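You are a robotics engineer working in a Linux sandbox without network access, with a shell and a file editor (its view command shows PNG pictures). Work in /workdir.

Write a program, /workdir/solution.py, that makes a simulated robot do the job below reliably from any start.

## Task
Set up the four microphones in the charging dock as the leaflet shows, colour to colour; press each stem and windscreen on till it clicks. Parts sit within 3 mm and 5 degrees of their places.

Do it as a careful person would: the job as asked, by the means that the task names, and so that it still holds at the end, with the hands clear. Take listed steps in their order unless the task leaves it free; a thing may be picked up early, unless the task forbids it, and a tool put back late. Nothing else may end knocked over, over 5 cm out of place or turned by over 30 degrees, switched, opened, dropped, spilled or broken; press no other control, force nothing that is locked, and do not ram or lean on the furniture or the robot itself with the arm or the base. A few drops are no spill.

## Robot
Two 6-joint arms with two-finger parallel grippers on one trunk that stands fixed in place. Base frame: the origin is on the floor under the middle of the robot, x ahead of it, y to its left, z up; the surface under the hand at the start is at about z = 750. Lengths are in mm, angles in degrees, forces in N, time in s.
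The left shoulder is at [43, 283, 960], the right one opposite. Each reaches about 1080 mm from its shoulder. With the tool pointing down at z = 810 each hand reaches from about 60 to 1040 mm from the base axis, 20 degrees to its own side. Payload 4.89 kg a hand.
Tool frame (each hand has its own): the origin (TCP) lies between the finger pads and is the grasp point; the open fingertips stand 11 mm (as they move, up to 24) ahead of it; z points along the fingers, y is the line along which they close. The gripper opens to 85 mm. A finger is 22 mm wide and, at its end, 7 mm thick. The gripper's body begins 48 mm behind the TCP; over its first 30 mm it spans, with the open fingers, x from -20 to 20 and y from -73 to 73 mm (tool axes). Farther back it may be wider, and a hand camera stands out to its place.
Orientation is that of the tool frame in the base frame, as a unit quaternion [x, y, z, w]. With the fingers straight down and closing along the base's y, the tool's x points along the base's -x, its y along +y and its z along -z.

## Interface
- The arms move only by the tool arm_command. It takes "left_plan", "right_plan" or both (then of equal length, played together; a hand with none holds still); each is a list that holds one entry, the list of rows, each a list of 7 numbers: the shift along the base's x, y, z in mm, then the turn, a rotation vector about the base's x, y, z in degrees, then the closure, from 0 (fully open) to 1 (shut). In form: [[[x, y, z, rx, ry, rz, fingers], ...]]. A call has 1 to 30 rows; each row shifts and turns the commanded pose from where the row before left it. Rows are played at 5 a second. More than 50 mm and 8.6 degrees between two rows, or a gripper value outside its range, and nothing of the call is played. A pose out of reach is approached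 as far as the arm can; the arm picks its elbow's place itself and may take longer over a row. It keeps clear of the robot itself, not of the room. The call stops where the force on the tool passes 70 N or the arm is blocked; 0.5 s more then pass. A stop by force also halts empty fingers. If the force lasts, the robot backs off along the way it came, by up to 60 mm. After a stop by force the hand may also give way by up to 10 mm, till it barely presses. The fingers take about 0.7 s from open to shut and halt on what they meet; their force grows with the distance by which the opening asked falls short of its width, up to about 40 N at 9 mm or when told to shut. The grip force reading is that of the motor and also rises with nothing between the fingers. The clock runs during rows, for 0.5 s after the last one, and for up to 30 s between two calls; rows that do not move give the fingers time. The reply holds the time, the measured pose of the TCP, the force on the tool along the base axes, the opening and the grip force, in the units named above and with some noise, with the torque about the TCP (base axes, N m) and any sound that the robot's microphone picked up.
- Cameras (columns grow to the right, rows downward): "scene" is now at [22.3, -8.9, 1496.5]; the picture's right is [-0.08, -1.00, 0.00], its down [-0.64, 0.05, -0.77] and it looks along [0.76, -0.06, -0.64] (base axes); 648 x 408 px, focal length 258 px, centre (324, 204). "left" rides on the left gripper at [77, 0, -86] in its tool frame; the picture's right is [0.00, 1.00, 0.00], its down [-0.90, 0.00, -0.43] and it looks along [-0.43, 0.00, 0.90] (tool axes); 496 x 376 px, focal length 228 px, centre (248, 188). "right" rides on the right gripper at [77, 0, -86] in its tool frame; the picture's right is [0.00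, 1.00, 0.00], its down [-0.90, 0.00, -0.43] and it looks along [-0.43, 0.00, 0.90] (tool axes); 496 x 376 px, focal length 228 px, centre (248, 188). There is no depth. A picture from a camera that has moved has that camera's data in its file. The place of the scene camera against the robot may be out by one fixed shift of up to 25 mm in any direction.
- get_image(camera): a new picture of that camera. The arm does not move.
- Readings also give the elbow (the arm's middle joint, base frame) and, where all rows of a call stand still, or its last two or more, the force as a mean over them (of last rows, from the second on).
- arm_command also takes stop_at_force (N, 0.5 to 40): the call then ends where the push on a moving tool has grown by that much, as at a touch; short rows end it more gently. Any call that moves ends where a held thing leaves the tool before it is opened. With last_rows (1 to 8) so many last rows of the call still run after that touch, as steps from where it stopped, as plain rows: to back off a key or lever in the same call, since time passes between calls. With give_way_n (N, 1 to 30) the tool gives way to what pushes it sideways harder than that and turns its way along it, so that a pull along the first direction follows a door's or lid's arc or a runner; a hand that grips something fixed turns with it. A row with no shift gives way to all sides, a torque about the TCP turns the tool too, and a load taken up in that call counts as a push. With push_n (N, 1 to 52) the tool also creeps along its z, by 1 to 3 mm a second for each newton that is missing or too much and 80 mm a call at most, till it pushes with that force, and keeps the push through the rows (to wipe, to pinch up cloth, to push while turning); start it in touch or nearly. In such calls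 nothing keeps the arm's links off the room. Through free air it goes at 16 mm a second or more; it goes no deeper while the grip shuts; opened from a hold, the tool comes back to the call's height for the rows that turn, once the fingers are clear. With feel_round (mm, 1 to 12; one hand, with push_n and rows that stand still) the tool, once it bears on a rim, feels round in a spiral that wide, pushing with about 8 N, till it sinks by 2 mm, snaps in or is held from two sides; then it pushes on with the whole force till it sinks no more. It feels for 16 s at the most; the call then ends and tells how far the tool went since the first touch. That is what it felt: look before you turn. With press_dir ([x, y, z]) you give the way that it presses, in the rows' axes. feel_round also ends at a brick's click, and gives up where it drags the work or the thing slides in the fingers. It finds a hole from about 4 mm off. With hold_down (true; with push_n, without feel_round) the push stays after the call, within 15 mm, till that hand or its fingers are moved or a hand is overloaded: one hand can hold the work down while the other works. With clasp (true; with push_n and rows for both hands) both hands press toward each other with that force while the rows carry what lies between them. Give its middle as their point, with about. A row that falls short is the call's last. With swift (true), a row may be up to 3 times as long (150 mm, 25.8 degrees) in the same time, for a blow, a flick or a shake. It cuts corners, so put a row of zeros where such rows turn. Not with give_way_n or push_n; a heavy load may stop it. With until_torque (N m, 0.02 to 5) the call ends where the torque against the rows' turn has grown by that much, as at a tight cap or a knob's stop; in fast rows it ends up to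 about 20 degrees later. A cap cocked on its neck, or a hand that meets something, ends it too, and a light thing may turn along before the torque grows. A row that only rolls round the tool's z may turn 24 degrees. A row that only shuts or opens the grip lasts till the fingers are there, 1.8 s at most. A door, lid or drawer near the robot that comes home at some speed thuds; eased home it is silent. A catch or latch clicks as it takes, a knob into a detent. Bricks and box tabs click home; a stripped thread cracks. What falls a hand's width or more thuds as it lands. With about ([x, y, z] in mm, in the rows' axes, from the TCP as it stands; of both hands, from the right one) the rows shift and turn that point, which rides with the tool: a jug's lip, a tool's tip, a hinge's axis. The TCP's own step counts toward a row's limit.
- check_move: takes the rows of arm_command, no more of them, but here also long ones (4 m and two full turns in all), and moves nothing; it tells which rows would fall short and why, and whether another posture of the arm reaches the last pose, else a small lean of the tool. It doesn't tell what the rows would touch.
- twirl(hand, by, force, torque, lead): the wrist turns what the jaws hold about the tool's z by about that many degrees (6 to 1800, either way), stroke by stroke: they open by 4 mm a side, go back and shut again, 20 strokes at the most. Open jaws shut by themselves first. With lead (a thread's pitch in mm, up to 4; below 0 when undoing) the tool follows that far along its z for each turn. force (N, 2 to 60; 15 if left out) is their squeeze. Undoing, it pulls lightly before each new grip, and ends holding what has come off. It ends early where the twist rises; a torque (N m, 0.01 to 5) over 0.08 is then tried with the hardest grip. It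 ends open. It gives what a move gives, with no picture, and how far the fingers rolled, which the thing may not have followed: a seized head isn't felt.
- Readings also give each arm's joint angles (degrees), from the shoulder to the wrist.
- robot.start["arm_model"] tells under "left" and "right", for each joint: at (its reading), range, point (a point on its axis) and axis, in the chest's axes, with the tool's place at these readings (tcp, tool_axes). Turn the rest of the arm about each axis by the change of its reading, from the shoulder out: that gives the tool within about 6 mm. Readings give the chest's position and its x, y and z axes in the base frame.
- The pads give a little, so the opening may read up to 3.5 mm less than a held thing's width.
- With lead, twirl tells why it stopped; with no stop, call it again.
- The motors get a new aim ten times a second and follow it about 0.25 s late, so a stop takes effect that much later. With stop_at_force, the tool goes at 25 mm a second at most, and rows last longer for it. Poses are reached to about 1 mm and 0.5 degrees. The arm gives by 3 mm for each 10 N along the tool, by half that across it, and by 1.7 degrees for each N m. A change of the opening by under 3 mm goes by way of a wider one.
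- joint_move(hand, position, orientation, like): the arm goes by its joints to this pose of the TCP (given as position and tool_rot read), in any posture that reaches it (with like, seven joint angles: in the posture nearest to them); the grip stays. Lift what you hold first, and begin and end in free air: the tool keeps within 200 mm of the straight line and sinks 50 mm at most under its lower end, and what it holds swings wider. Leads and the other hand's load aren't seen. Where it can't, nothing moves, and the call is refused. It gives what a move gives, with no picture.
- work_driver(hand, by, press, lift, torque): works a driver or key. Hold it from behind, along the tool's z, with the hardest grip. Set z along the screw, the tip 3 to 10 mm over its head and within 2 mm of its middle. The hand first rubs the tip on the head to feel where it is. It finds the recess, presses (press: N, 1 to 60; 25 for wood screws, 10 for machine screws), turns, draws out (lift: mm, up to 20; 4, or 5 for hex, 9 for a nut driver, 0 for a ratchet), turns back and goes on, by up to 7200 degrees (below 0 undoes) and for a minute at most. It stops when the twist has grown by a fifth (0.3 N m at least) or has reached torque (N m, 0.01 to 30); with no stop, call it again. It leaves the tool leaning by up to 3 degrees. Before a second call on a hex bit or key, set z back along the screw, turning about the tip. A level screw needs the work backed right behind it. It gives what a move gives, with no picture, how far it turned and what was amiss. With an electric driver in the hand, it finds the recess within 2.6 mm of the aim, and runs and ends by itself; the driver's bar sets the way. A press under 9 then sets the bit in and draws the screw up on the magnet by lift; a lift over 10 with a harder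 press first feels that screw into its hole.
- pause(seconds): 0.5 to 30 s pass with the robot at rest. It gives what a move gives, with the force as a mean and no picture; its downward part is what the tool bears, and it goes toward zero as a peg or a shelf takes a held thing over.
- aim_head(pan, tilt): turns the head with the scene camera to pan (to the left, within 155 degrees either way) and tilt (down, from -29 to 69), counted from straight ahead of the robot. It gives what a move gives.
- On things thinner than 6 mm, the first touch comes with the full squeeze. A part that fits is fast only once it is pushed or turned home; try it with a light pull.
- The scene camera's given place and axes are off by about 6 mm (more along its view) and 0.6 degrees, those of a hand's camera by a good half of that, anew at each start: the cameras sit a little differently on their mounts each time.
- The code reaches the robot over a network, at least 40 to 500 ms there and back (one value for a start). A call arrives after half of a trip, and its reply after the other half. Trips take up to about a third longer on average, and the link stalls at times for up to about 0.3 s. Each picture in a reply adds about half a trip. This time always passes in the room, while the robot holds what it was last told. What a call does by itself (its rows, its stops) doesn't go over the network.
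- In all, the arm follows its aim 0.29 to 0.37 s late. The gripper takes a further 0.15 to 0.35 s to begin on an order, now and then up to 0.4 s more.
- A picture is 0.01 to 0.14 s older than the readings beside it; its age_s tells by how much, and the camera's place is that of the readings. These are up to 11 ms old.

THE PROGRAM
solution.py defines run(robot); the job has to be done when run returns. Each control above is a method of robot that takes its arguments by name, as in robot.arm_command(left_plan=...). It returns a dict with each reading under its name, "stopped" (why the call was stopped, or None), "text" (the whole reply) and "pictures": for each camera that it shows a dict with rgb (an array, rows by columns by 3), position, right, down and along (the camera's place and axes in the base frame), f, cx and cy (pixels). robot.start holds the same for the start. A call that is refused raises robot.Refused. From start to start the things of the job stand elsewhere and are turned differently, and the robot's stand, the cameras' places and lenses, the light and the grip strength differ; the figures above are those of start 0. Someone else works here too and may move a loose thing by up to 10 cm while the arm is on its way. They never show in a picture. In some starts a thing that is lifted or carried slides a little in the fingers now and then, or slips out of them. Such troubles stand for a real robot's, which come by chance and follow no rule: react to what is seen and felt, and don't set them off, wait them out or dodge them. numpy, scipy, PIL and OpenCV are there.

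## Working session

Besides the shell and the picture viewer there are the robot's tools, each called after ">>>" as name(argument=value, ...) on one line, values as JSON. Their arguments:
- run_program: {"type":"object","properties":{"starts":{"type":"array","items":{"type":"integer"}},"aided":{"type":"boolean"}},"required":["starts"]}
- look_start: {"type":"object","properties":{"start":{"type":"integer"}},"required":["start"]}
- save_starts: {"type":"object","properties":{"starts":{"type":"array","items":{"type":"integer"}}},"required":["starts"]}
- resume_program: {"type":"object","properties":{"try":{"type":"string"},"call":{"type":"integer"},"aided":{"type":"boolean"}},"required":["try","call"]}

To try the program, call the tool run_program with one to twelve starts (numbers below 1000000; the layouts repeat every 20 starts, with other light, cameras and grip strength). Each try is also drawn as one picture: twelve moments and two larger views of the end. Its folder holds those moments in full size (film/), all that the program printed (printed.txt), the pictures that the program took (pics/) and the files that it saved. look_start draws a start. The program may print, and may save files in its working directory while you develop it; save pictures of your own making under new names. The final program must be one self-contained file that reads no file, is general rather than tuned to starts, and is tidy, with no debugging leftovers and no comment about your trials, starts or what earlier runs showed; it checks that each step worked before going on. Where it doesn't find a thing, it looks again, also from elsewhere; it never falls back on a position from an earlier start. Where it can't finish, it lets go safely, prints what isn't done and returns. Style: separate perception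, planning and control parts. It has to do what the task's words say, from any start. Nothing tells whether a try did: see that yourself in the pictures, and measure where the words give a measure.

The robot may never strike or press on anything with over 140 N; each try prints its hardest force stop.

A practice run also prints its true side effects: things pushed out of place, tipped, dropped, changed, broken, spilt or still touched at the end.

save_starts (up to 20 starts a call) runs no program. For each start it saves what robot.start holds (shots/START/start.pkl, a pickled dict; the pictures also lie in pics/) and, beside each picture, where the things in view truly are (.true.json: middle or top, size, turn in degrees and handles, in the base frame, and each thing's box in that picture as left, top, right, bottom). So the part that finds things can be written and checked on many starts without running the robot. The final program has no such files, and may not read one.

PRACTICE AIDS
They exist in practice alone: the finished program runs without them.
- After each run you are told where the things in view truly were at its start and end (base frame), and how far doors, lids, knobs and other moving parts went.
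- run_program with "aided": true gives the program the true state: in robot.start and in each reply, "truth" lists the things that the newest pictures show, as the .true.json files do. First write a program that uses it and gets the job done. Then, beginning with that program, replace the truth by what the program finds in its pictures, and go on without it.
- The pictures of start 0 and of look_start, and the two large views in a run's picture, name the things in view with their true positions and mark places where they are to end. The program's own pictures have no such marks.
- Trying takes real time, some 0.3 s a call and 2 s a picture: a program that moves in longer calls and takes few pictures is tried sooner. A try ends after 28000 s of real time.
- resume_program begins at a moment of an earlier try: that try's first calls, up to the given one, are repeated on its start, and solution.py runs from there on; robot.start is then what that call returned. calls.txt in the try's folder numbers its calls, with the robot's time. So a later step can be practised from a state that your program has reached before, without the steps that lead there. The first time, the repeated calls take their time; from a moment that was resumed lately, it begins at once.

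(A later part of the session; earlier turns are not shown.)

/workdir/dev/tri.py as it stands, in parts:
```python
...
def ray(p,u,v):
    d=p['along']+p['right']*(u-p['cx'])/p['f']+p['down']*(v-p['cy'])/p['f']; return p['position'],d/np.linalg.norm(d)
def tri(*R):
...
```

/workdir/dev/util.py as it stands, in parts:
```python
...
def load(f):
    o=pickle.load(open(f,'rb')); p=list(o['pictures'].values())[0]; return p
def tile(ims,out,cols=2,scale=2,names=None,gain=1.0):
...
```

View /workdir/pics/a.png

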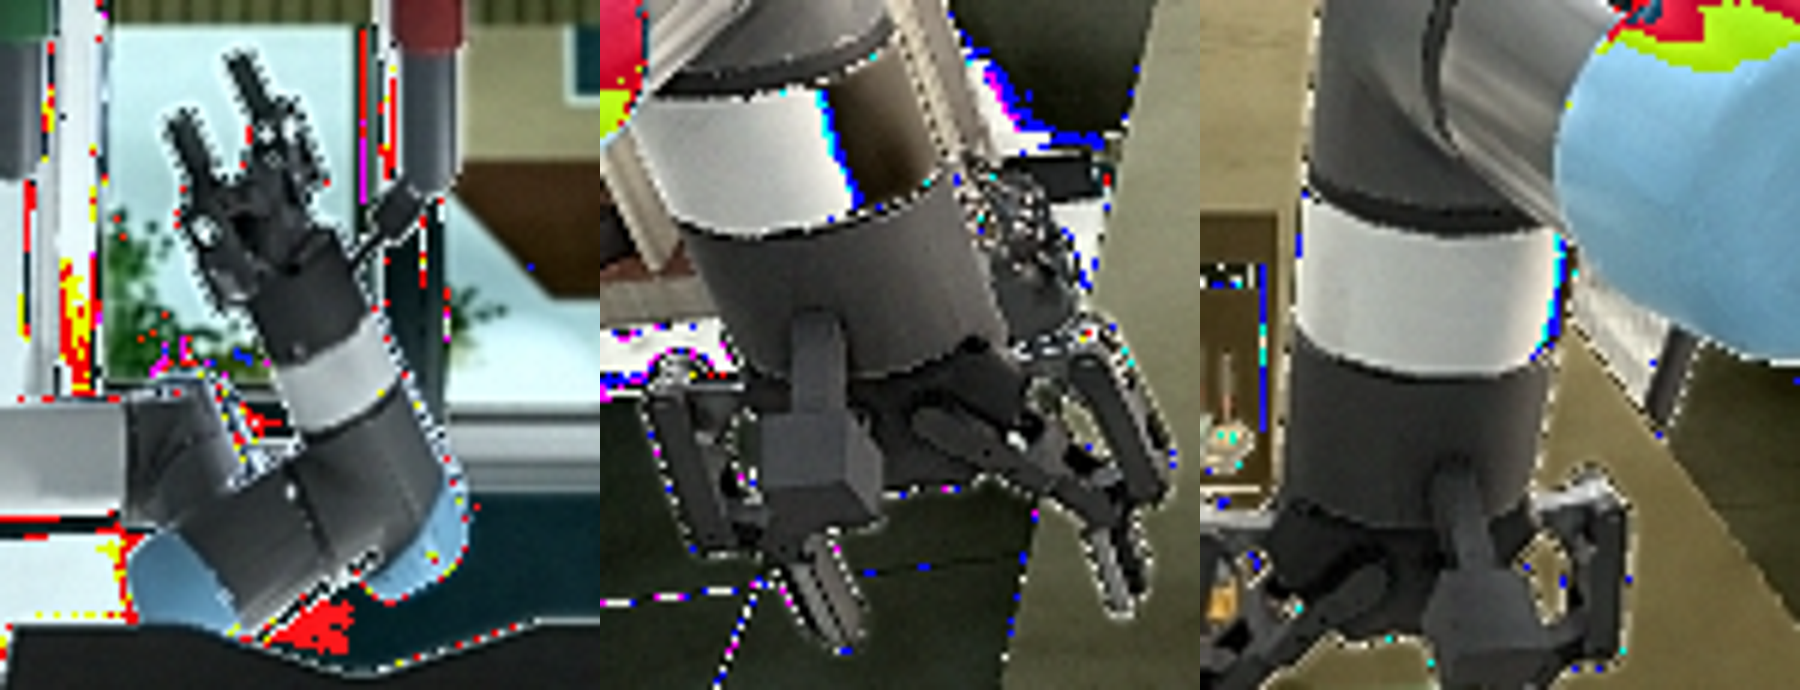

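```bash
mkdir -p /workdir/src; cd /workdir; cat > src/0_head.py <<'EOF'
"""Set up four table microphones in their charging dock.

The leaflet's order is kept: bases, battery packs, stems, windscreens.
Lengths are in mm, angles in degrees, forces in N.  A pose is a 4 x 4 matrix
in the robot's base frame unless it is said to be in another one.
"""
import itertools
from dataclasses import dataclass, field

import cv2
import numpy as np
from scipy.ndimage import gaussian_filter1d, map_coordinates
from scipy.spatial import ConvexHull
from scipy.spatial.transform import Rotation

HANDS = ("left", "right")
COLOURS = ("red", "blue", "green", "yellow")
UP = np.array([0.0, 0.0, 1.0])

# Sizes of the kit.
TABLE_Z = 750.0         # a first guess, measured anew on the dock
DOCK_HEIGHT = 22.0
BAY_PITCH = 73.0
BAY_DEPTH = 10.0
LABEL_X = -56.5         # the colour labels lie in front of the bays
BASE_HEIGHT = 34.0
SOCKET_X = -4.0
SLOT_X = 30.0
SLOT_DEPTH = 28.0
PLUG_LENGTH = 15.0
COLLAR_TOP = 151.0
STEM_LENGTH = 177.0
TRAY_HEIGHT = 20.0
TRAY_PITCH = 78.0
TRAY_ROWS = {"stem": 0.0, "windscreen": 41.0, "battery": 87.0}


# ============================================================== geometry

def pose_of(position=(0, 0, 0), yaw=0.0, pitch=0.0, roll=0.0):
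    pose = np.eye(4)
    pose[:3, :3] = Rotation.from_euler("ZYX", [yaw, pitch, roll], degrees=True).as_matrix()
    pose[:3, 3] = position
    return pose


def twist_of(shift, turn):
    """The pose that a shift and a rotation vector (radians) lead to."""
    pose = pose_of(shift)
    pose[:3, :3] = Rotation.from_rotvec(turn).as_matrix()
    return pose


def shifted(pose, shift):
    return pose_of(shift) @ pose


def raised(pose, height):
    return shifted(pose, height * UP)


def inverse(pose):
    return np.linalg.inv(pose)


def apply(pose, points):
    return np.asarray(points, float) @ pose[:3, :3].T + pose[:3, 3]


def unit(vectors):
    return vectors / (np.linalg.norm(vectors, axis=-1, keepdims=True) + 1e-12)


def yaw_of(pose):
    return np.degrees(np.arctan2(pose[1, 0], pose[0, 0]))


def tilt_of(pose):
    return np.degrees(np.arccos(np.clip(pose[2, 2], -1, 1)))


def distance(a, b):
    return np.linalg.norm(a[:3, 3] - b[:3, 3])


def angle_between(a, b):
    return np.degrees(Rotation.from_matrix(a[:3, :3].T @ b[:3, :3]).magnitude())


FINGERS_DOWN = np.diag([-1.0, 1.0, -1.0, 1.0])


def tool_pose(position, yaw=0.0, lean=0.0):
    """Fingers down; with a lean they point partly the way the camera looks."""
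    return pose_of(position, yaw, -lean) @ FINGERS_DOWN


def fingertip(opening):
    """How far the fingertips stand ahead of the TCP at this opening."""
    return 24.0 - 13.0 * (np.clip(opening - 10.0, 0, None) / 75.0) ** 2.2


def box(xs, ys, zs):
    return np.array(list(itertools.product(xs, ys, zs)), float)


def disc(x, y, z, radius, corners=24):
    angle = np.arange(corners) * 2 * np.pi / corners
    return np.column_stack([x + radius * np.cos(angle), y + radius * np.sin(angle),
                            np.full(corners, float(z))])


def lathe(*profile):
    return np.vstack([disc(0, 0, z, radius) for radius, z in profile])

EOF
cat > src/1_perception.py <<'EOF'

# ============================================================ perception
#
# A thing is a set of convex pieces.  Its pose is found by moving it until the
# pieces' outlines lie on edges of the right kind in one or more pictures.

HUES = {"red": (0.82, -0.39, -0.42), "blue": (-0.62, -0.14, 0.76),
        "green": (-0.50, 0.81, -0.31), "yellow": (0.58, 0.21, -0.79)}


class Piece:
    """A convex solid, or a print on a face.

    cue: what sets it off from its surroundings: a colour, "dark", "light",
    "any", or None where it only hides things.  facing: the normal of a print.
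    heights: the range of z in which its outline is to be trusted.
    """

    def __init__(self, corners, cue, facing=None, heights=(-np.inf, np.inf)):
        self.corners, self.cue, self.heights = corners, cue, heights
        self.facing = None if facing is None else np.array(facing, float)
        self.planes = None
        if facing is None:
            self.planes = np.unique(ConvexHull(corners).equations.round(4), axis=0)
        self.middle = (corners.min(0) + corners.max(0)) / 2
        self.radius = np.linalg.norm(corners - self.middle, axis=1).max()


def dock_pieces(colours):
    """Origin: on the top, amid the bays; x points from the labels to the bays."""
    pieces = []
    for index, colour in enumerate(colours):
        y = bay_offset(index)
        pieces.append(Piece(box((LABEL_X - 7.5, LABEL_X + 7.5), (y - 25, y + 25), [0.6]), colour, UP))
        pieces.append(Piece(box((-45.2, 45.2), (y - 26.1, y + 26.1), [-0.3]), "dark", UP))
    return pieces


def bay_offset(index):
    return (1.5 - index) * BAY_PITCH


def base_pieces(colour):
    """Origin: under the middle; x points from the button to the battery slot."""
    top = BASE_HEIGHT
    button = np.vstack([disc(x, y, top + 0.6, 4.1, 16) for x in (-34.85, -21.15) for y in (-13.85, 13.85)])
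    return [Piece(box((-43.6, 43.6), (-24.65, 24.65), (top - 3, top)), colour),
            Piece(box((-43.6, 43.6), (-24.65, 24.65), (0, top - 3)), None),
            Piece(button, "dark", UP),
            Piece(disc(-28, 0, top + 0.6, 3.7), "light", UP),
            Piece(disc(SOCKET_X, 0, top - 0.4, 5.8), "dark", UP),
            Piece(box((SLOT_X - 7.7, SLOT_X + 7.7), (-18.7, 18.7), [top - 0.4]), "dark", UP)]


def battery_pieces(_colour):
    """Origin: under the middle; the label looks toward -x."""
    return [Piece(box((-7, 7), (-18, 18), (0, 40)), "any"),
            Piece(box((-6.6, 6.6), (-17.6, 17.6), [40.05]), "any", UP),
            Piece(box([-7.05], (-17, 17), (30, 39.6)), "dark", (-1, 0, 0))]


def stem_pieces(colour):
    """Origin: the tip of the plug."""
    return [Piece(lathe((7.7, PLUG_LENGTH), (7.7, 42.9), (5.4, 47.7)), colour),
            Piece(lathe((5.6, 139.7), (7.4, 143.5), (7.4, COLLAR_TOP + 0.4)), colour),
            Piece(lathe((3.7, 47), (3.7, 140)), "any", heights=(52, 135)),
            Piece(lathe((5.6, COLLAR_TOP), (5.6, 173.1), (3.8, STEM_LENGTH)), "any",
                  heights=(COLLAR_TOP + 3, np.inf))]


def windscreen_pieces(colour):
    """Origin: the middle of the opening underneath."""
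    return [Piece(lathe((10, 0), (13, 3), (13.8, 7), (13.95, 26), (13.2, 32), (10.6, 37), (6, 40.4)),
                  colour)]


PIECES = {"base": base_pieces, "battery": battery_pieces,
          "stem": stem_pieces, "windscreen": windscreen_pieces}


def gripper_pieces(opening):
    """What the hand hides from its own camera, in the tool frame."""
    half, tip = opening / 2, fingertip(opening)
    pieces = [Piece(box((-22, 22), (-45, 45), (-80, -46)), None)]
    for side in (-1, 1):
        finger = np.vstack([box((-12, 12), side * np.array([half - 1, half + 8.5]), [tip + 1.5]),
                            box((-12, 12), side * np.array([half - 1, half + 16]), [tip - 22, tip - 40])])
        linkage = np.vstack([box((-16, 16), side * np.array([half, half + 26]), [tip - 38]),
                             box((-21, 21), side * np.array([4, 76]), [-52, -80])])
        pieces += [Piece(finger, None), Piece(linkage, None)]
    return pieces


@dataclass(eq=False)
class Thing:
    kind: str
    colour: str
    pose: np.ndarray
    pieces: list = None
    done: bool = False

    def __post_init__(self):
        if self.pieces is None:
            self.pieces = PIECES[self.kind](self.colour)

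    def __str__(self):
        return f"{self.colour} {self.kind}" if self.colour else self.kind

    def at(self, pose):
        return Thing(self.kind, self.colour, pose, self.pieces)


def stated_pose(picture):
    axes = np.column_stack([picture["right"], picture["down"], picture["along"]])
    pose = pose_of(picture["position"])
    pose[:3, :3] = Rotation.from_matrix(axes).as_matrix()
    return pose


class Camera:
    """A hand camera's mount in the tool frame: as stated, and as calibrated."""

    def __init__(self, picture, tool):
        self.stated = inverse(tool) @ stated_pose(picture)
        self.mount = self.stated.copy()


class View:
    """One picture of a hand camera, freed of its colour cast."""

    def __init__(self, picture, camera, opening):
        self.camera = camera
        self.tool = stated_pose(picture) @ inverse(camera.stated)
        self.gripper = Thing("gripper", None, self.tool, gripper_pieces(opening))
        self.focal = picture["f"]
        self.centre = np.array([picture["cx"], picture["cy"]]) - 0.5
        rgb = np.asarray(picture["rgb"], np.float32)
        self.size = np.array(rgb.shape[1::-1])
        grey = rgb.mean(2)
        plain = (grey > 40) & (grey < 230) & (np.ptp(rgb, axis=2) < 0.35 * grey)
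        if plain.sum() > 500:
            rgb = rgb / np.median(rgb[plain] / grey[plain, None], axis=0)
        self.rgb = rgb
        self.cues = {colour: rgb @ np.float32(hue) for colour, hue in HUES.items()}
        self.cues["light"] = self.cues["any"] = rgb.mean(2)
        self.cues["dark"] = -self.cues["light"]

    @property
    def pose(self):
        return self.tool @ self.camera.mount

    def local(self, points):
        pose = self.pose
        return (points - pose[:3, 3]) @ pose[:3, :3]

    def project(self, points):
        local = self.local(points)
        return self.centre + self.focal * local[..., :2] / np.maximum(local[..., 2:], 1.0)

    def inside(self, pixels, border=4):
        return ((pixels >= border) & (pixels <= self.size - 1 - border)).all(-1)

    def on_level(self, pixels, z):
        """Where the rays through these pixels meet the level z."""
        pose = self.pose
        flat = (np.asarray(pixels, float) - self.centre) / self.focal
        rays = flat @ pose[:3, :2].T + pose[:3, 2]
        return pose[:3, 3] + rays * (z - pose[2, 3]) / np.minimum(rays[..., 2:], -1e-3)

    def mask(self, colour):
        smooth = cv2.GaussianBlur(self.rgb, (0, 0), 0.7)
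        grey = smooth.mean(2)
        chroma = np.linalg.norm(smooth - grey[..., None], axis=2)
        along = smooth @ np.float32(HUES[colour])
        return (along > 0.88 * chroma) & (chroma > 0.2 * grey + 3)

    def patches(self, colour, least=12):
        """The pixels of each connected patch of this colour."""
        count, labels, stats, _ = cv2.connectedComponentsWithStats(self.mask(colour).astype(np.uint8),
                                                                   connectivity=4)
        return [np.argwhere(labels == index)[:, ::-1].astype(float)
                for index in range(1, count) if stats[index, cv2.CC_STAT_AREA] >= least]


def outline(view, piece, pose, spacing=1.5):
    """Points on a piece's outline, in its own frame, and their normals in the picture."""
    nothing = np.zeros((0, 3)), np.zeros((0, 2))
    corners = apply(pose, piece.corners)
    if view.local(corners)[:, 2].min() < 15:
        return nothing
    if piece.facing is not None:
        if unit(view.pose[:3, 3] - corners.mean(0)) @ pose[:3, :3] @ piece.facing < 0.2:
            return nothing
    pixels = view.project(corners)
    ring = cv2.convexHull(pixels.astype(np.float32), returnPoints=False)[:, 0]
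    sides = pixels[np.roll(ring, -1)] - pixels[ring]
    lengths = np.linalg.norm(sides, axis=1)
    ends = np.cumsum(lengths)
    marks = np.arange(spacing / 2, ends[-1], max(spacing, ends[-1] / 400))
    side = np.searchsorted(ends, marks)
    rest = ((ends[side] - marks) / lengths[side])[:, None]
    points = piece.corners[ring][side] * rest + piece.corners[np.roll(ring, -1)][side] * (1 - rest)
    normals = (sides[side] / lengths[side, None])[:, ::-1] * (1, -1)
    trusted = (points[:, 2] >= piece.heights[0]) & (points[:, 2] <= piece.heights[1])
    return points[trusted], normals[trusted]


def hidden(eye, points, things, skip=None):
    """Which of the points lie behind a solid piece of one of the things."""
    result = np.zeros(len(points), bool)
    rays = points - eye
    lengths = np.linalg.norm(rays, axis=1)
    rays = rays / lengths[:, None]
    for thing in things:
        origin = (eye - thing.pose[:3, 3]) @ thing.pose[:3, :3]
        local = rays @ thing.pose[:3, :3]
        for piece in thing.pieces:
            if piece.planes is None or piece is skip:
                continue
            gap = piece.middle - origin
            near = np.flatnonzero(gap @ gap - (local @ gap) ** 2 < piece.radius ** 2)
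            if len(near) == 0:
                continue
            slope = local[near] @ piece.planes[:, :3].T
            slope[np.abs(slope) < 1e-9] = 1e-9
            crossing = -(piece.planes[:, :3] @ origin + piece.planes[:, 3]) / slope
            enter = np.where(slope < 0, crossing, 0).max(1).clip(0)
            leave = np.where(slope > 0, crossing, np.inf).min(1)
            result[near] |= np.minimum(leave, lengths[near] - 1.5) > enter + 0.5
    return result


def nearest_edges(view, pixels, normals, cue, reach):
    """How far along each normal the best edge lies, and whether there is one."""
    steps = np.arange(-reach - 2, reach + 2.01, 0.5)
    spots = pixels[:, None] + steps[None, :, None] * normals[:, None]
    profile = map_coordinates(view.cues[cue], [spots[..., 1], spots[..., 0]], order=1, mode="nearest")
    drop = -2 * gaussian_filter1d(profile, 1.2, axis=1, order=1)
    if cue == "any":
        drop = np.abs(drop)
    peak = np.zeros_like(drop, bool)
    peak[:, 3:-3] = (drop[:, 3:-3] >= drop[:, 2:-4]) & (drop[:, 3:-3] >= drop[:, 4:-2])
    merit = np.sqrt(np.clip(drop, 0, None)) * peak * np.exp(-0.5 * (steps / reach) ** 2)
    best = merit.argmax(1).clip(1, len(steps) - 2)
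    rows = np.arange(len(best))
    before, here, after = (drop[rows, best + k] for k in (-1, 0, 1))
    fine = 0.5 * (before - after) / np.minimum(before - 2 * here + after, -1e-6)
    return steps[best] + 0.5 * fine.clip(-1, 1), peak[rows, best] & (here > 2.5)


@dataclass
class Match:
    """The visible outline of a thing in one view, and the edges found near it."""
    view: View
    points: np.ndarray      # in the thing's frame
    normals: np.ndarray
    edges: np.ndarray       # pixels
    found: np.ndarray
    coloured: np.ndarray

    def misses(self, pose):
        return ((self.view.project(apply(pose, self.points)) - self.edges) * self.normals).sum(1)


def match(view, thing, others, reach):
    eye = view.pose[:3, 3]
    rows = [(np.zeros((0, 3)), np.zeros((0, 2)), np.zeros((0, 2)), np.zeros(0, bool), np.zeros(0, bool))]
    for piece in thing.pieces:
        if piece.cue is None:
            continue
        points, normals = outline(view, piece, thing.pose)
        placed = apply(thing.pose, points)
        pixels = view.project(placed)
        seen = view.inside(pixels) & ~hidden(eye, placed, [thing], skip=piece)
        if seen.any():
            offsets, found = nearest_edges(view, pixels[seen], normals[seen], piece.cue, reach)
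            rows.append((points[seen], normals[seen], pixels[seen] + offsets[:, None] * normals[seen],
                         found, np.full(seen.sum(), piece.cue in HUES)))
    columns = [np.concatenate(column) for column in zip(*rows)]
    clear = ~hidden(eye, apply(thing.pose, columns[0]), [view.gripper, *others])
    return Match(view, *(column[clear] for column in columns))


@dataclass
class Fit:
    pose: np.ndarray
    support: float          # the share of the visible outline that lies on an edge
    count: int              # how many points of the outline are visible

    def good(self, support=0.6):
        return self.support >= support and self.count >= 25


UPRIGHT = (30, 30, 0.3, 0.1, 0.1, 20)      # how far x, y, z and the turns about them may be off
WIDE, NARROW = (9, 6, 4, 2.5, 2, 2), (4, 2.5, 2, 2)
MOUNT_DOUBT = (4, 4, 6, 0.5, 0.5, 0.5)
EDGE_NOISE = 1.0


def stiffness(doubt):
    return 1 / np.concatenate([doubt[:3], np.radians(doubt[3:])]) ** 2


def fit(thing, views, others=(), doubt=UPRIGHT, reaches=NARROW, frame=None, calibrate=False):
    """Move a thing onto the edges in the views.

    doubt: how far its pose may be off along and about the axes of frame (by
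    default the base axes at the thing).  With calibrate, the mount of the
    views' camera is corrected along with it.
    """
    frame = pose_of(thing.pose[:3, 3]) if frame is None else frame
    others = [other for other in others if other.pieces is not thing.pieces]
    camera, pose = views[0].camera, thing.pose
    prior = stiffness(doubt)
    if calibrate:
        prior = np.concatenate([prior, stiffness(MOUNT_DOUBT)])
    moved = np.zeros(len(prior))
    for reach in reaches:
        matches = [match(view, thing.at(pose), others, reach) for view in views]
        for _ in range(3):
            hessian, gradient = np.diag(prior), prior * moved
            for pairs in matches:
                misses = pairs.misses(pose)
                weights = pairs.found / (1 + (misses / (0.25 * reach)) ** 2) / EDGE_NOISE ** 2
                slopes = miss_slopes(pairs, pose, frame)[:, :len(prior)]
                hessian = hessian + slopes.T @ (weights[:, None] * slopes)
                gradient = gradient + slopes.T @ (weights * misses)
            step = -np.linalg.solve(hessian, gradient)
            moved += step
            step_pose = twist_of(step[:3], step[3:6])
            pose = frame @ step_pose @ inverse(frame) @ pose
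            frame = shifted(frame, frame[:3, :3] @ step[:3])
            if calibrate:
                camera.mount = camera.mount @ twist_of(step[6:9], step[9:])
    hits = np.concatenate([pairs.found & (np.abs(pairs.misses(pose)) < 0.9) for pairs in matches])
    coloured = np.concatenate([pairs.coloured for pairs in matches])
    support = hits.mean() if len(hits) else 0.0
    if any(piece.cue in HUES for piece in thing.pieces):
        support = min(support + 0.15, hits[coloured].mean()) if coloured.sum() >= 12 else 0.0
    return Fit(pose, support, len(hits))


def miss_slopes(pairs, pose, frame):
    """How each miss changes as the thing moves in frame, and as the camera moves on its mount."""
    view = pairs.view
    points = apply(pose, pairs.points)
    local = view.local(points)
    depth = local[:, 2:]
    pull = view.focal / depth * np.column_stack(
        [pairs.normals, -(pairs.normals * local[:, :2] / depth).sum(1)])
    in_frame = pull @ view.pose[:3, :3].T @ frame[:3, :3]
    lever = apply(inverse(frame), points)
    return np.hstack([in_frame, np.cross(lever, in_frame), -pull, -np.cross(local, pull)])


def footprint(view, patch, z):
    """Middle, long side, short side and long side's yaw of a patch that lies on the level z."""
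    middle, (a, b), angle = cv2.minAreaRect(view.on_level(patch, z)[:, :2].astype(np.float32))
    return np.array(middle), max(a, b), min(a, b), angle if a > b else angle + 90


def find_dock(view):
    """The dock, known by four labels of different colours in an even row."""
    z = TABLE_Z + DOCK_HEIGHT
    labels = {}
    for colour in COLOURS:
        shapes = [footprint(view, patch, z) for patch in view.patches(colour)]
        labels[colour] = [middle for middle, long, short, _ in shapes if 38 < long < 60 and 7 < short < 23]
    best = None
    for middles in itertools.product(*labels.values()):
        middles = np.array(middles)
        order = np.argsort(-middles[:, 1])
        across = unit(middles[order[0]] - middles[order[-1]])
        expected = middles.mean(0) + np.outer(bay_offset(np.arange(4)), across)
        if np.abs(middles[order] - expected).max() > 10:
            continue
        pose = pose_of([*middles.mean(0), z], np.degrees(np.arctan2(-across[0], across[1])))
        colours = [COLOURS[index] for index in order]
        dock = Thing("dock", None, pose @ pose_of((-LABEL_X, 0, 0)), dock_pieces(colours))
        result = fit(dock, [view], doubt=(30, 30, 15, 0.1, 0.1, 10), reaches=WIDE)
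        if result.good(0.5) and (best is None or result.support > best[0]):
            best = result.support, dock.at(result.pose), colours
    return best and best[1:]

EOF
cat > src/2_planning.py <<'EOF'

# ============================================================== planning
#
# The arm and what it holds are covered with balls, the room with rounded
# boxes.  A pose will do if the arm reaches it and the balls stay clear.

UPPER_ARM, FOREARM, WRIST_LINK, WRIST_TO_TCP = 425.0, 392.0, 100.0, 242.0
WRIST_OFFSET, UPPER_ARM_OFFSET, FOREARM_OFFSET = 134.0, 138.0, 7.0
REACH_RESERVE = 10.0
ROLL_LIMIT = 168.0


class Arm:
    """The kinematics of one arm, elbow up."""

    def __init__(self, hand, start):
        self.side = 1.0 if hand == "left" else -1.0
        self.foot = np.add(start["arm_model"][hand]["point"][0], start["chest position"])

    def solve(self, tools):
        """For each tool pose: the reach left over, and balls (middles, radii) on the links."""
        forward = tools[:, :3, 2]
        wrist = tools[:, :3, 3] - WRIST_TO_TCP * forward
        flat = wrist[:, :2] - self.foot[:2]
        span = np.maximum(np.linalg.norm(flat, axis=1), WRIST_OFFSET + 1)
        heading = np.arctan2(flat[:, 1], flat[:, 0]) + self.side * np.arcsin(WRIST_OFFSET / span)
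        ahead = np.column_stack([np.cos(heading), np.sin(heading), np.zeros(len(tools))])
        leftward = np.cross(UP, ahead)
        inward = -self.side * leftward
        link = np.cross(forward, leftward)
        bent = np.linalg.norm(link, axis=1) > 0.4
        link = unit(link)
        knuckle = wrist - WRIST_LINK * link
        out, up = ((knuckle - self.foot) * ahead).sum(1), knuckle[:, 2] - self.foot[2]
        chord = np.hypot(out, up)
        cosine = (chord ** 2 + UPPER_ARM ** 2 - FOREARM ** 2) / (2 * chord * UPPER_ARM)
        rise = np.arctan2(up, out) + np.arccos(cosine.clip(-1, 1))
        elbow = self.foot + UPPER_ARM * (np.cos(rise)[:, None] * ahead + np.sin(rise)[:, None] * UP)
        roll = np.degrees(np.arccos((-(tools[:, :3, 0] * link).sum(1)).clip(-1, 1)))
        spare = np.where(bent & (roll < ROLL_LIMIT) & (out > 250), UPPER_ARM + FOREARM - chord, -np.inf)
        forearm_end = knuckle + (FOREARM_OFFSET - WRIST_OFFSET) * inward
        links = [(self.foot + UPPER_ARM_OFFSET * inward, elbow + UPPER_ARM_OFFSET * inward, 50, 12),
                 (elbow + UPPER_ARM_OFFSET * inward, elbow, 62, 4),
                 (elbow + FOREARM_OFFSET * inward, forearm_end, 44, 12),
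                 (forearm_end - 20 * inward, knuckle, 46, 5),
                 (knuckle - 20 * link, wrist, 46, 4),
                 (wrist - 20 * forward, wrist + 140 * forward, 42, 6)]
        middles = np.concatenate([np.linspace(a, b, count, axis=1) for a, b, _, count in links], axis=1)
        return spare, middles, np.concatenate([np.full(count, radius) for _, _, radius, count in links])


def gripper_balls(opening):
    """Rows of x, y, z, radius in the tool frame."""
    half, tip = opening / 2, fingertip(opening)
    balls = [(82, 0, -97, 23), (52, 0, -100, 14), (0, 0, -70, 24)]
    for side in (-1, 1):
        balls += [(x, side * (half + 3.5), tip - back, 3.5) for x in (-7.5, 0, 7.5) for back in (3.5, 10)]
        balls += [(x, side * (half + 5.5), tip - 19, 6) for x in (-5, 5)]
        balls += [(x, side * (half + 7.5), tip - 30, 8) for x in (-4, 4)]
        balls += [(0, side * (half + 13), tip - 46, 15), (0, side * (28 + 0.7 * half), -52, 18),
                  (0, side * 26, -70, 24), (0, side * (46 + 0.25 * half), -72, 19)]
    return np.array(balls, float)


def balls_along(points, radius):
    return np.column_stack([points, np.full(len(points), radius)])


PART_BALLS = {
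    "base": balls_along(box(np.linspace(-36, 36, 5), (-17, 0, 17), (8, 26)), 9),
    "battery": balls_along(box([0], (-12, 0, 12), (6, 20, 34)), 7.5),
    "stem": balls_along(box([0], [0], np.linspace(7, 170, 14)), 8),
    "windscreen": balls_along(box([0], [0], (13, 27)), 14.5)}

# Middle, half sizes and rounding of a box round each part.
PART_BOXES = {"base": ((0, 0, 17), (44, 25, 17), 0), "battery": ((0, 0, 20), (7, 18, 20), 0),
              "stem": ((0, 0, 88.5), (0, 0, 81), 8), "windscreen": ((0, 0, 20), (1, 1, 7), 13)}


def obstacle(pose, middle, half, rounding=0.0):
    return pose @ pose_of(middle), np.array(half, float), rounding


class Checker:
    """Tells how clear of the obstacles one arm is, with a given opening and load."""

    def __init__(self, arm, obstacles, opening, load=None):
        self.arm = arm
        self.frames = np.array([inverse(pose) for pose, _, _ in obstacles])
        self.halves = np.array([half for _, half, _ in obstacles])
        self.roundings = np.array([rounding for _, _, rounding in obstacles])
        self.balls = gripper_balls(opening)
        if load is not None:
            kind, in_hand = load
            carried = PART_BALLS[kind]
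            self.balls = np.vstack([self.balls, np.column_stack([apply(in_hand, carried[:, :3]), carried[:, 3]])])

    def clearance(self, tools):
        """The least gap over these tool poses; -inf if one of them is out of reach."""
        tools = np.asarray(tools)
        spare, links, radii = self.arm.solve(tools)
        if spare.min() < REACH_RESERVE:
            return -np.inf
        hand = np.einsum("nij,bj->nbi", tools[:, :3, :3], self.balls[:, :3]) + tools[:, None, :3, 3]
        middles = np.concatenate([links, hand], axis=1).reshape(-1, 3)
        radii = np.tile(np.concatenate([radii, self.balls[:, 3]]), len(tools))
        local = middles @ self.frames[:, :3, :3].transpose(0, 2, 1) + self.frames[:, None, :3, 3]
        over = np.abs(local) - self.halves[:, None]
        gaps = np.linalg.norm(over.clip(0), axis=2) + over.max(2).clip(None, 0)
        return (gaps - self.roundings[:, None] - radii).min()


def angles_of(tool):
    return Rotation.from_matrix((tool @ FINGERS_DOWN)[:3, :3]).as_euler("ZYX", degrees=True)


def between(a, b, shares):
    """Tool poses on the way from a to b; the yaw never goes round the back."""
    shares = np.asarray(shares)[:, None]
    tools = np.tile(np.eye(4), (len(shares), 1, 1))
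    angles = angles_of(a) * (1 - shares) + angles_of(b) * shares
    tools[:, :3, :3] = Rotation.from_euler("ZYX", angles, degrees=True).as_matrix()
    tools[:, :3, 3] = a[:3, 3] * (1 - shares) + b[:3, 3] * shares
    return tools @ FINGERS_DOWN


def turn_needed(a, b):
    return np.linalg.norm(angles_of(a) - angles_of(b))


def samples(waypoints, spacing=12.0):
    legs = []
    for a, b in zip(waypoints, waypoints[1:]):
        count = int(max(distance(a, b), 2.5 * turn_needed(a, b)) / spacing) + 2
        legs.append(between(a, b, np.linspace(0, 1, count)))
    return np.concatenate(legs)


def route(checker, start, goal, margins=(20.0, 10.0, 4.0)):
    """Waypoints from start to goal that keep the widest of the margins that can be kept, or None."""
    ends = min(checker.clearance([start]), checker.clearance([goal]))
    if not np.isfinite(checker.clearance([goal])):
        return None
    halfway = between(start, goal, [0.5])[0]
    top = max(start[2, 3], goal[2, 3])
    options = [[start, goal]]
    for level in top + np.array([0, 30, 70, 120, 180]):
        rise, fall = raised(start, level - start[2, 3]), raised(goal, level - goal[2, 3])
        over = raised(halfway, level - halfway[2, 3])
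        options.append([start, rise, fall, goal])
        for shift in itertools.product((-260, -170, -100, -50, 0, 60), (-130, -60, 0, 60, 130), [0]):
            options += [[start, rise, shifted(over, shift), fall, goal], [start, shifted(over, shift), goal]]
        for back in (50, 100, 180):
            step = (-back, 0, 0)
            options += [[start, rise, shifted(rise, step), shifted(fall, step), fall, goal],
                        [start, shifted(rise, step), shifted(fall, step), goal],
                        [start, rise, shifted(fall, step), goal], [start, shifted(rise, step), fall, goal]]
    options.sort(key=lambda way: sum(map(distance, way, way[1:])) + 15 * len(way))
    gaps = {}
    for margin in margins:
        wanted = min(margin, ends - 2.0) if np.isfinite(ends) else margin
        for index, way in enumerate(options):
            if index not in gaps:
                tools = samples(way)[1:]
                rough = checker.clearance(tools[::4])
                gaps[index] = rough if rough < min(wanted, margins[-1]) else checker.clearance(tools)
            if gaps[index] >= wanted:
                return [pose for pose, last in zip(way[1:], way)
                        if distance(pose, last) + turn_needed(pose, last) > 0.01]
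    return None

EOF
cat > dev/t_kin.py <<'EOF'
import pickle
exec(open('src/0_head.py').read()+open('src/1_perception.py').read()+open('src/2_planning.py').read())
import time
for i in range(20):
    st=pickle.load(open(f'shots/{i}/start.pkl','rb')); out=[]
    for h in HANDS:
        T=pose_of(st[h+'_position']); T[:3,:3]=Rotation.from_quat(st[h+'_tool_rot']).as_matrix()
        sp,m,r=Arm(h,st).solve(T[None]); 
        v=View(st['pictures'][h],Camera(st['pictures'][h],T),85); t=time.time(); d=find_dock(v)
        out.append(((m[0,16]-st[h+'_elbow']).round(0), d and (d[0].pose[:3,3].round(0), yaw_of(d[0].pose).round(1), ''.join(c[0] for c in d[1]))))
    print(i,*out)
EOF
python3 dev/t_kin.py 2>&1 | sed 's/array//g; s/np.float64//g'
```

```text
0 (([-1.,  1., -1.]), (([806., -85., 777.]), (0.1), 'rbgy')) (([ 1., -0., -1.]), None)
1 (([0., 1., 2.]), None) (([ 3.,  1., -0.]), (([ 806., -183.,  767.]), (-0.5), 'rbgy'))
2 (([-3.,  1.,  1.]), None) (([-1.,  0., -1.]), (([804., -86., 770.]), (0.3), 'rbgy'))
3 (([-2., -0., -1.]), (([809., -85., 766.]), (-0.6), 'rbgy')) (([-2.,  0.,  0.]), (([805., -81., 776.]), (-0.2), 'rbgy'))
4 (([ 3., -0.,  1.]), None) (([-1., -2.,  0.]), (([814., -88., 772.]), (-0.0), 'rbgy'))
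5 (([-0., -1., -2.]), None) (([ 1., -0.,  0.]), None)
6 (([-0., -1.,  2.]), None) (([0., 2., 1.]), (([812., -88., 758.]), (-0.3), 'rbgy'))
7 (([-0., -2., -1.]), None) (([-2., -0., -0.]), None)
8 (([-4., -0., -2.]), (([804., -90., 767.]), (-0.3), 'rbgy')) (([1., 2., 2.]), None)
9 (([-1.,  0.,  3.]), None) (([-1.,  1., -0.]), (([804., -83., 774.]), (-0.1), 'rbgy'))
10 (([ 0.,  1., -1.]), None) (([-1., -3., -3.]), (([ 755., -184.,  772.]), (0.1), 'rbgy'))
11 (([-1.,  2.,  1.]), (([807., -84., 773.]), (0.2), 'rbgy')) (([-1., -0.,  3.]), None)
12 (([-3., -3., -0.]), None) (([ 1., -2.,  1.]), None)
13 (([ 1., -1., -2.]), None) (([3., 1., 1.]), (([805., -84., 774.]), (-0.1), 'rbgy'))
14 (([-1.,  1., -1.]), (([ 800., -139.,  779.]), (-0.1), 'rbgy')) (([-2., -2., -1.]), (([ 806., -136.,  767.]), (-0.1), 'rbgy'))
15 (([-1., -1., -2.]), None) (([-1., -1.,  2.]), (([810., -85., 772.]), (0.0), 'rbgy'))
16 (([ 1., -0., -1.]), None) (([ 3.,  1., -1.]), None)
17 (([1., 2., 0.]), (([811., 115., 767.]), (0.1), 'rbgy')) (([ 0., -1.,  1.]), None)
18 (([-1.,  3.,  1.]), (([807., -88., 768.]), (0.2), 'rbgy')) (([ 1.,  1., -1.]), (([810., -87., 763.]), (0.2), 'rbgy'))
19 (([-0., -4., -1.]), None) (([-3.,  2.,  1.]), (([802., -85., 766.]), (0.1), 'rbgy'))
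```

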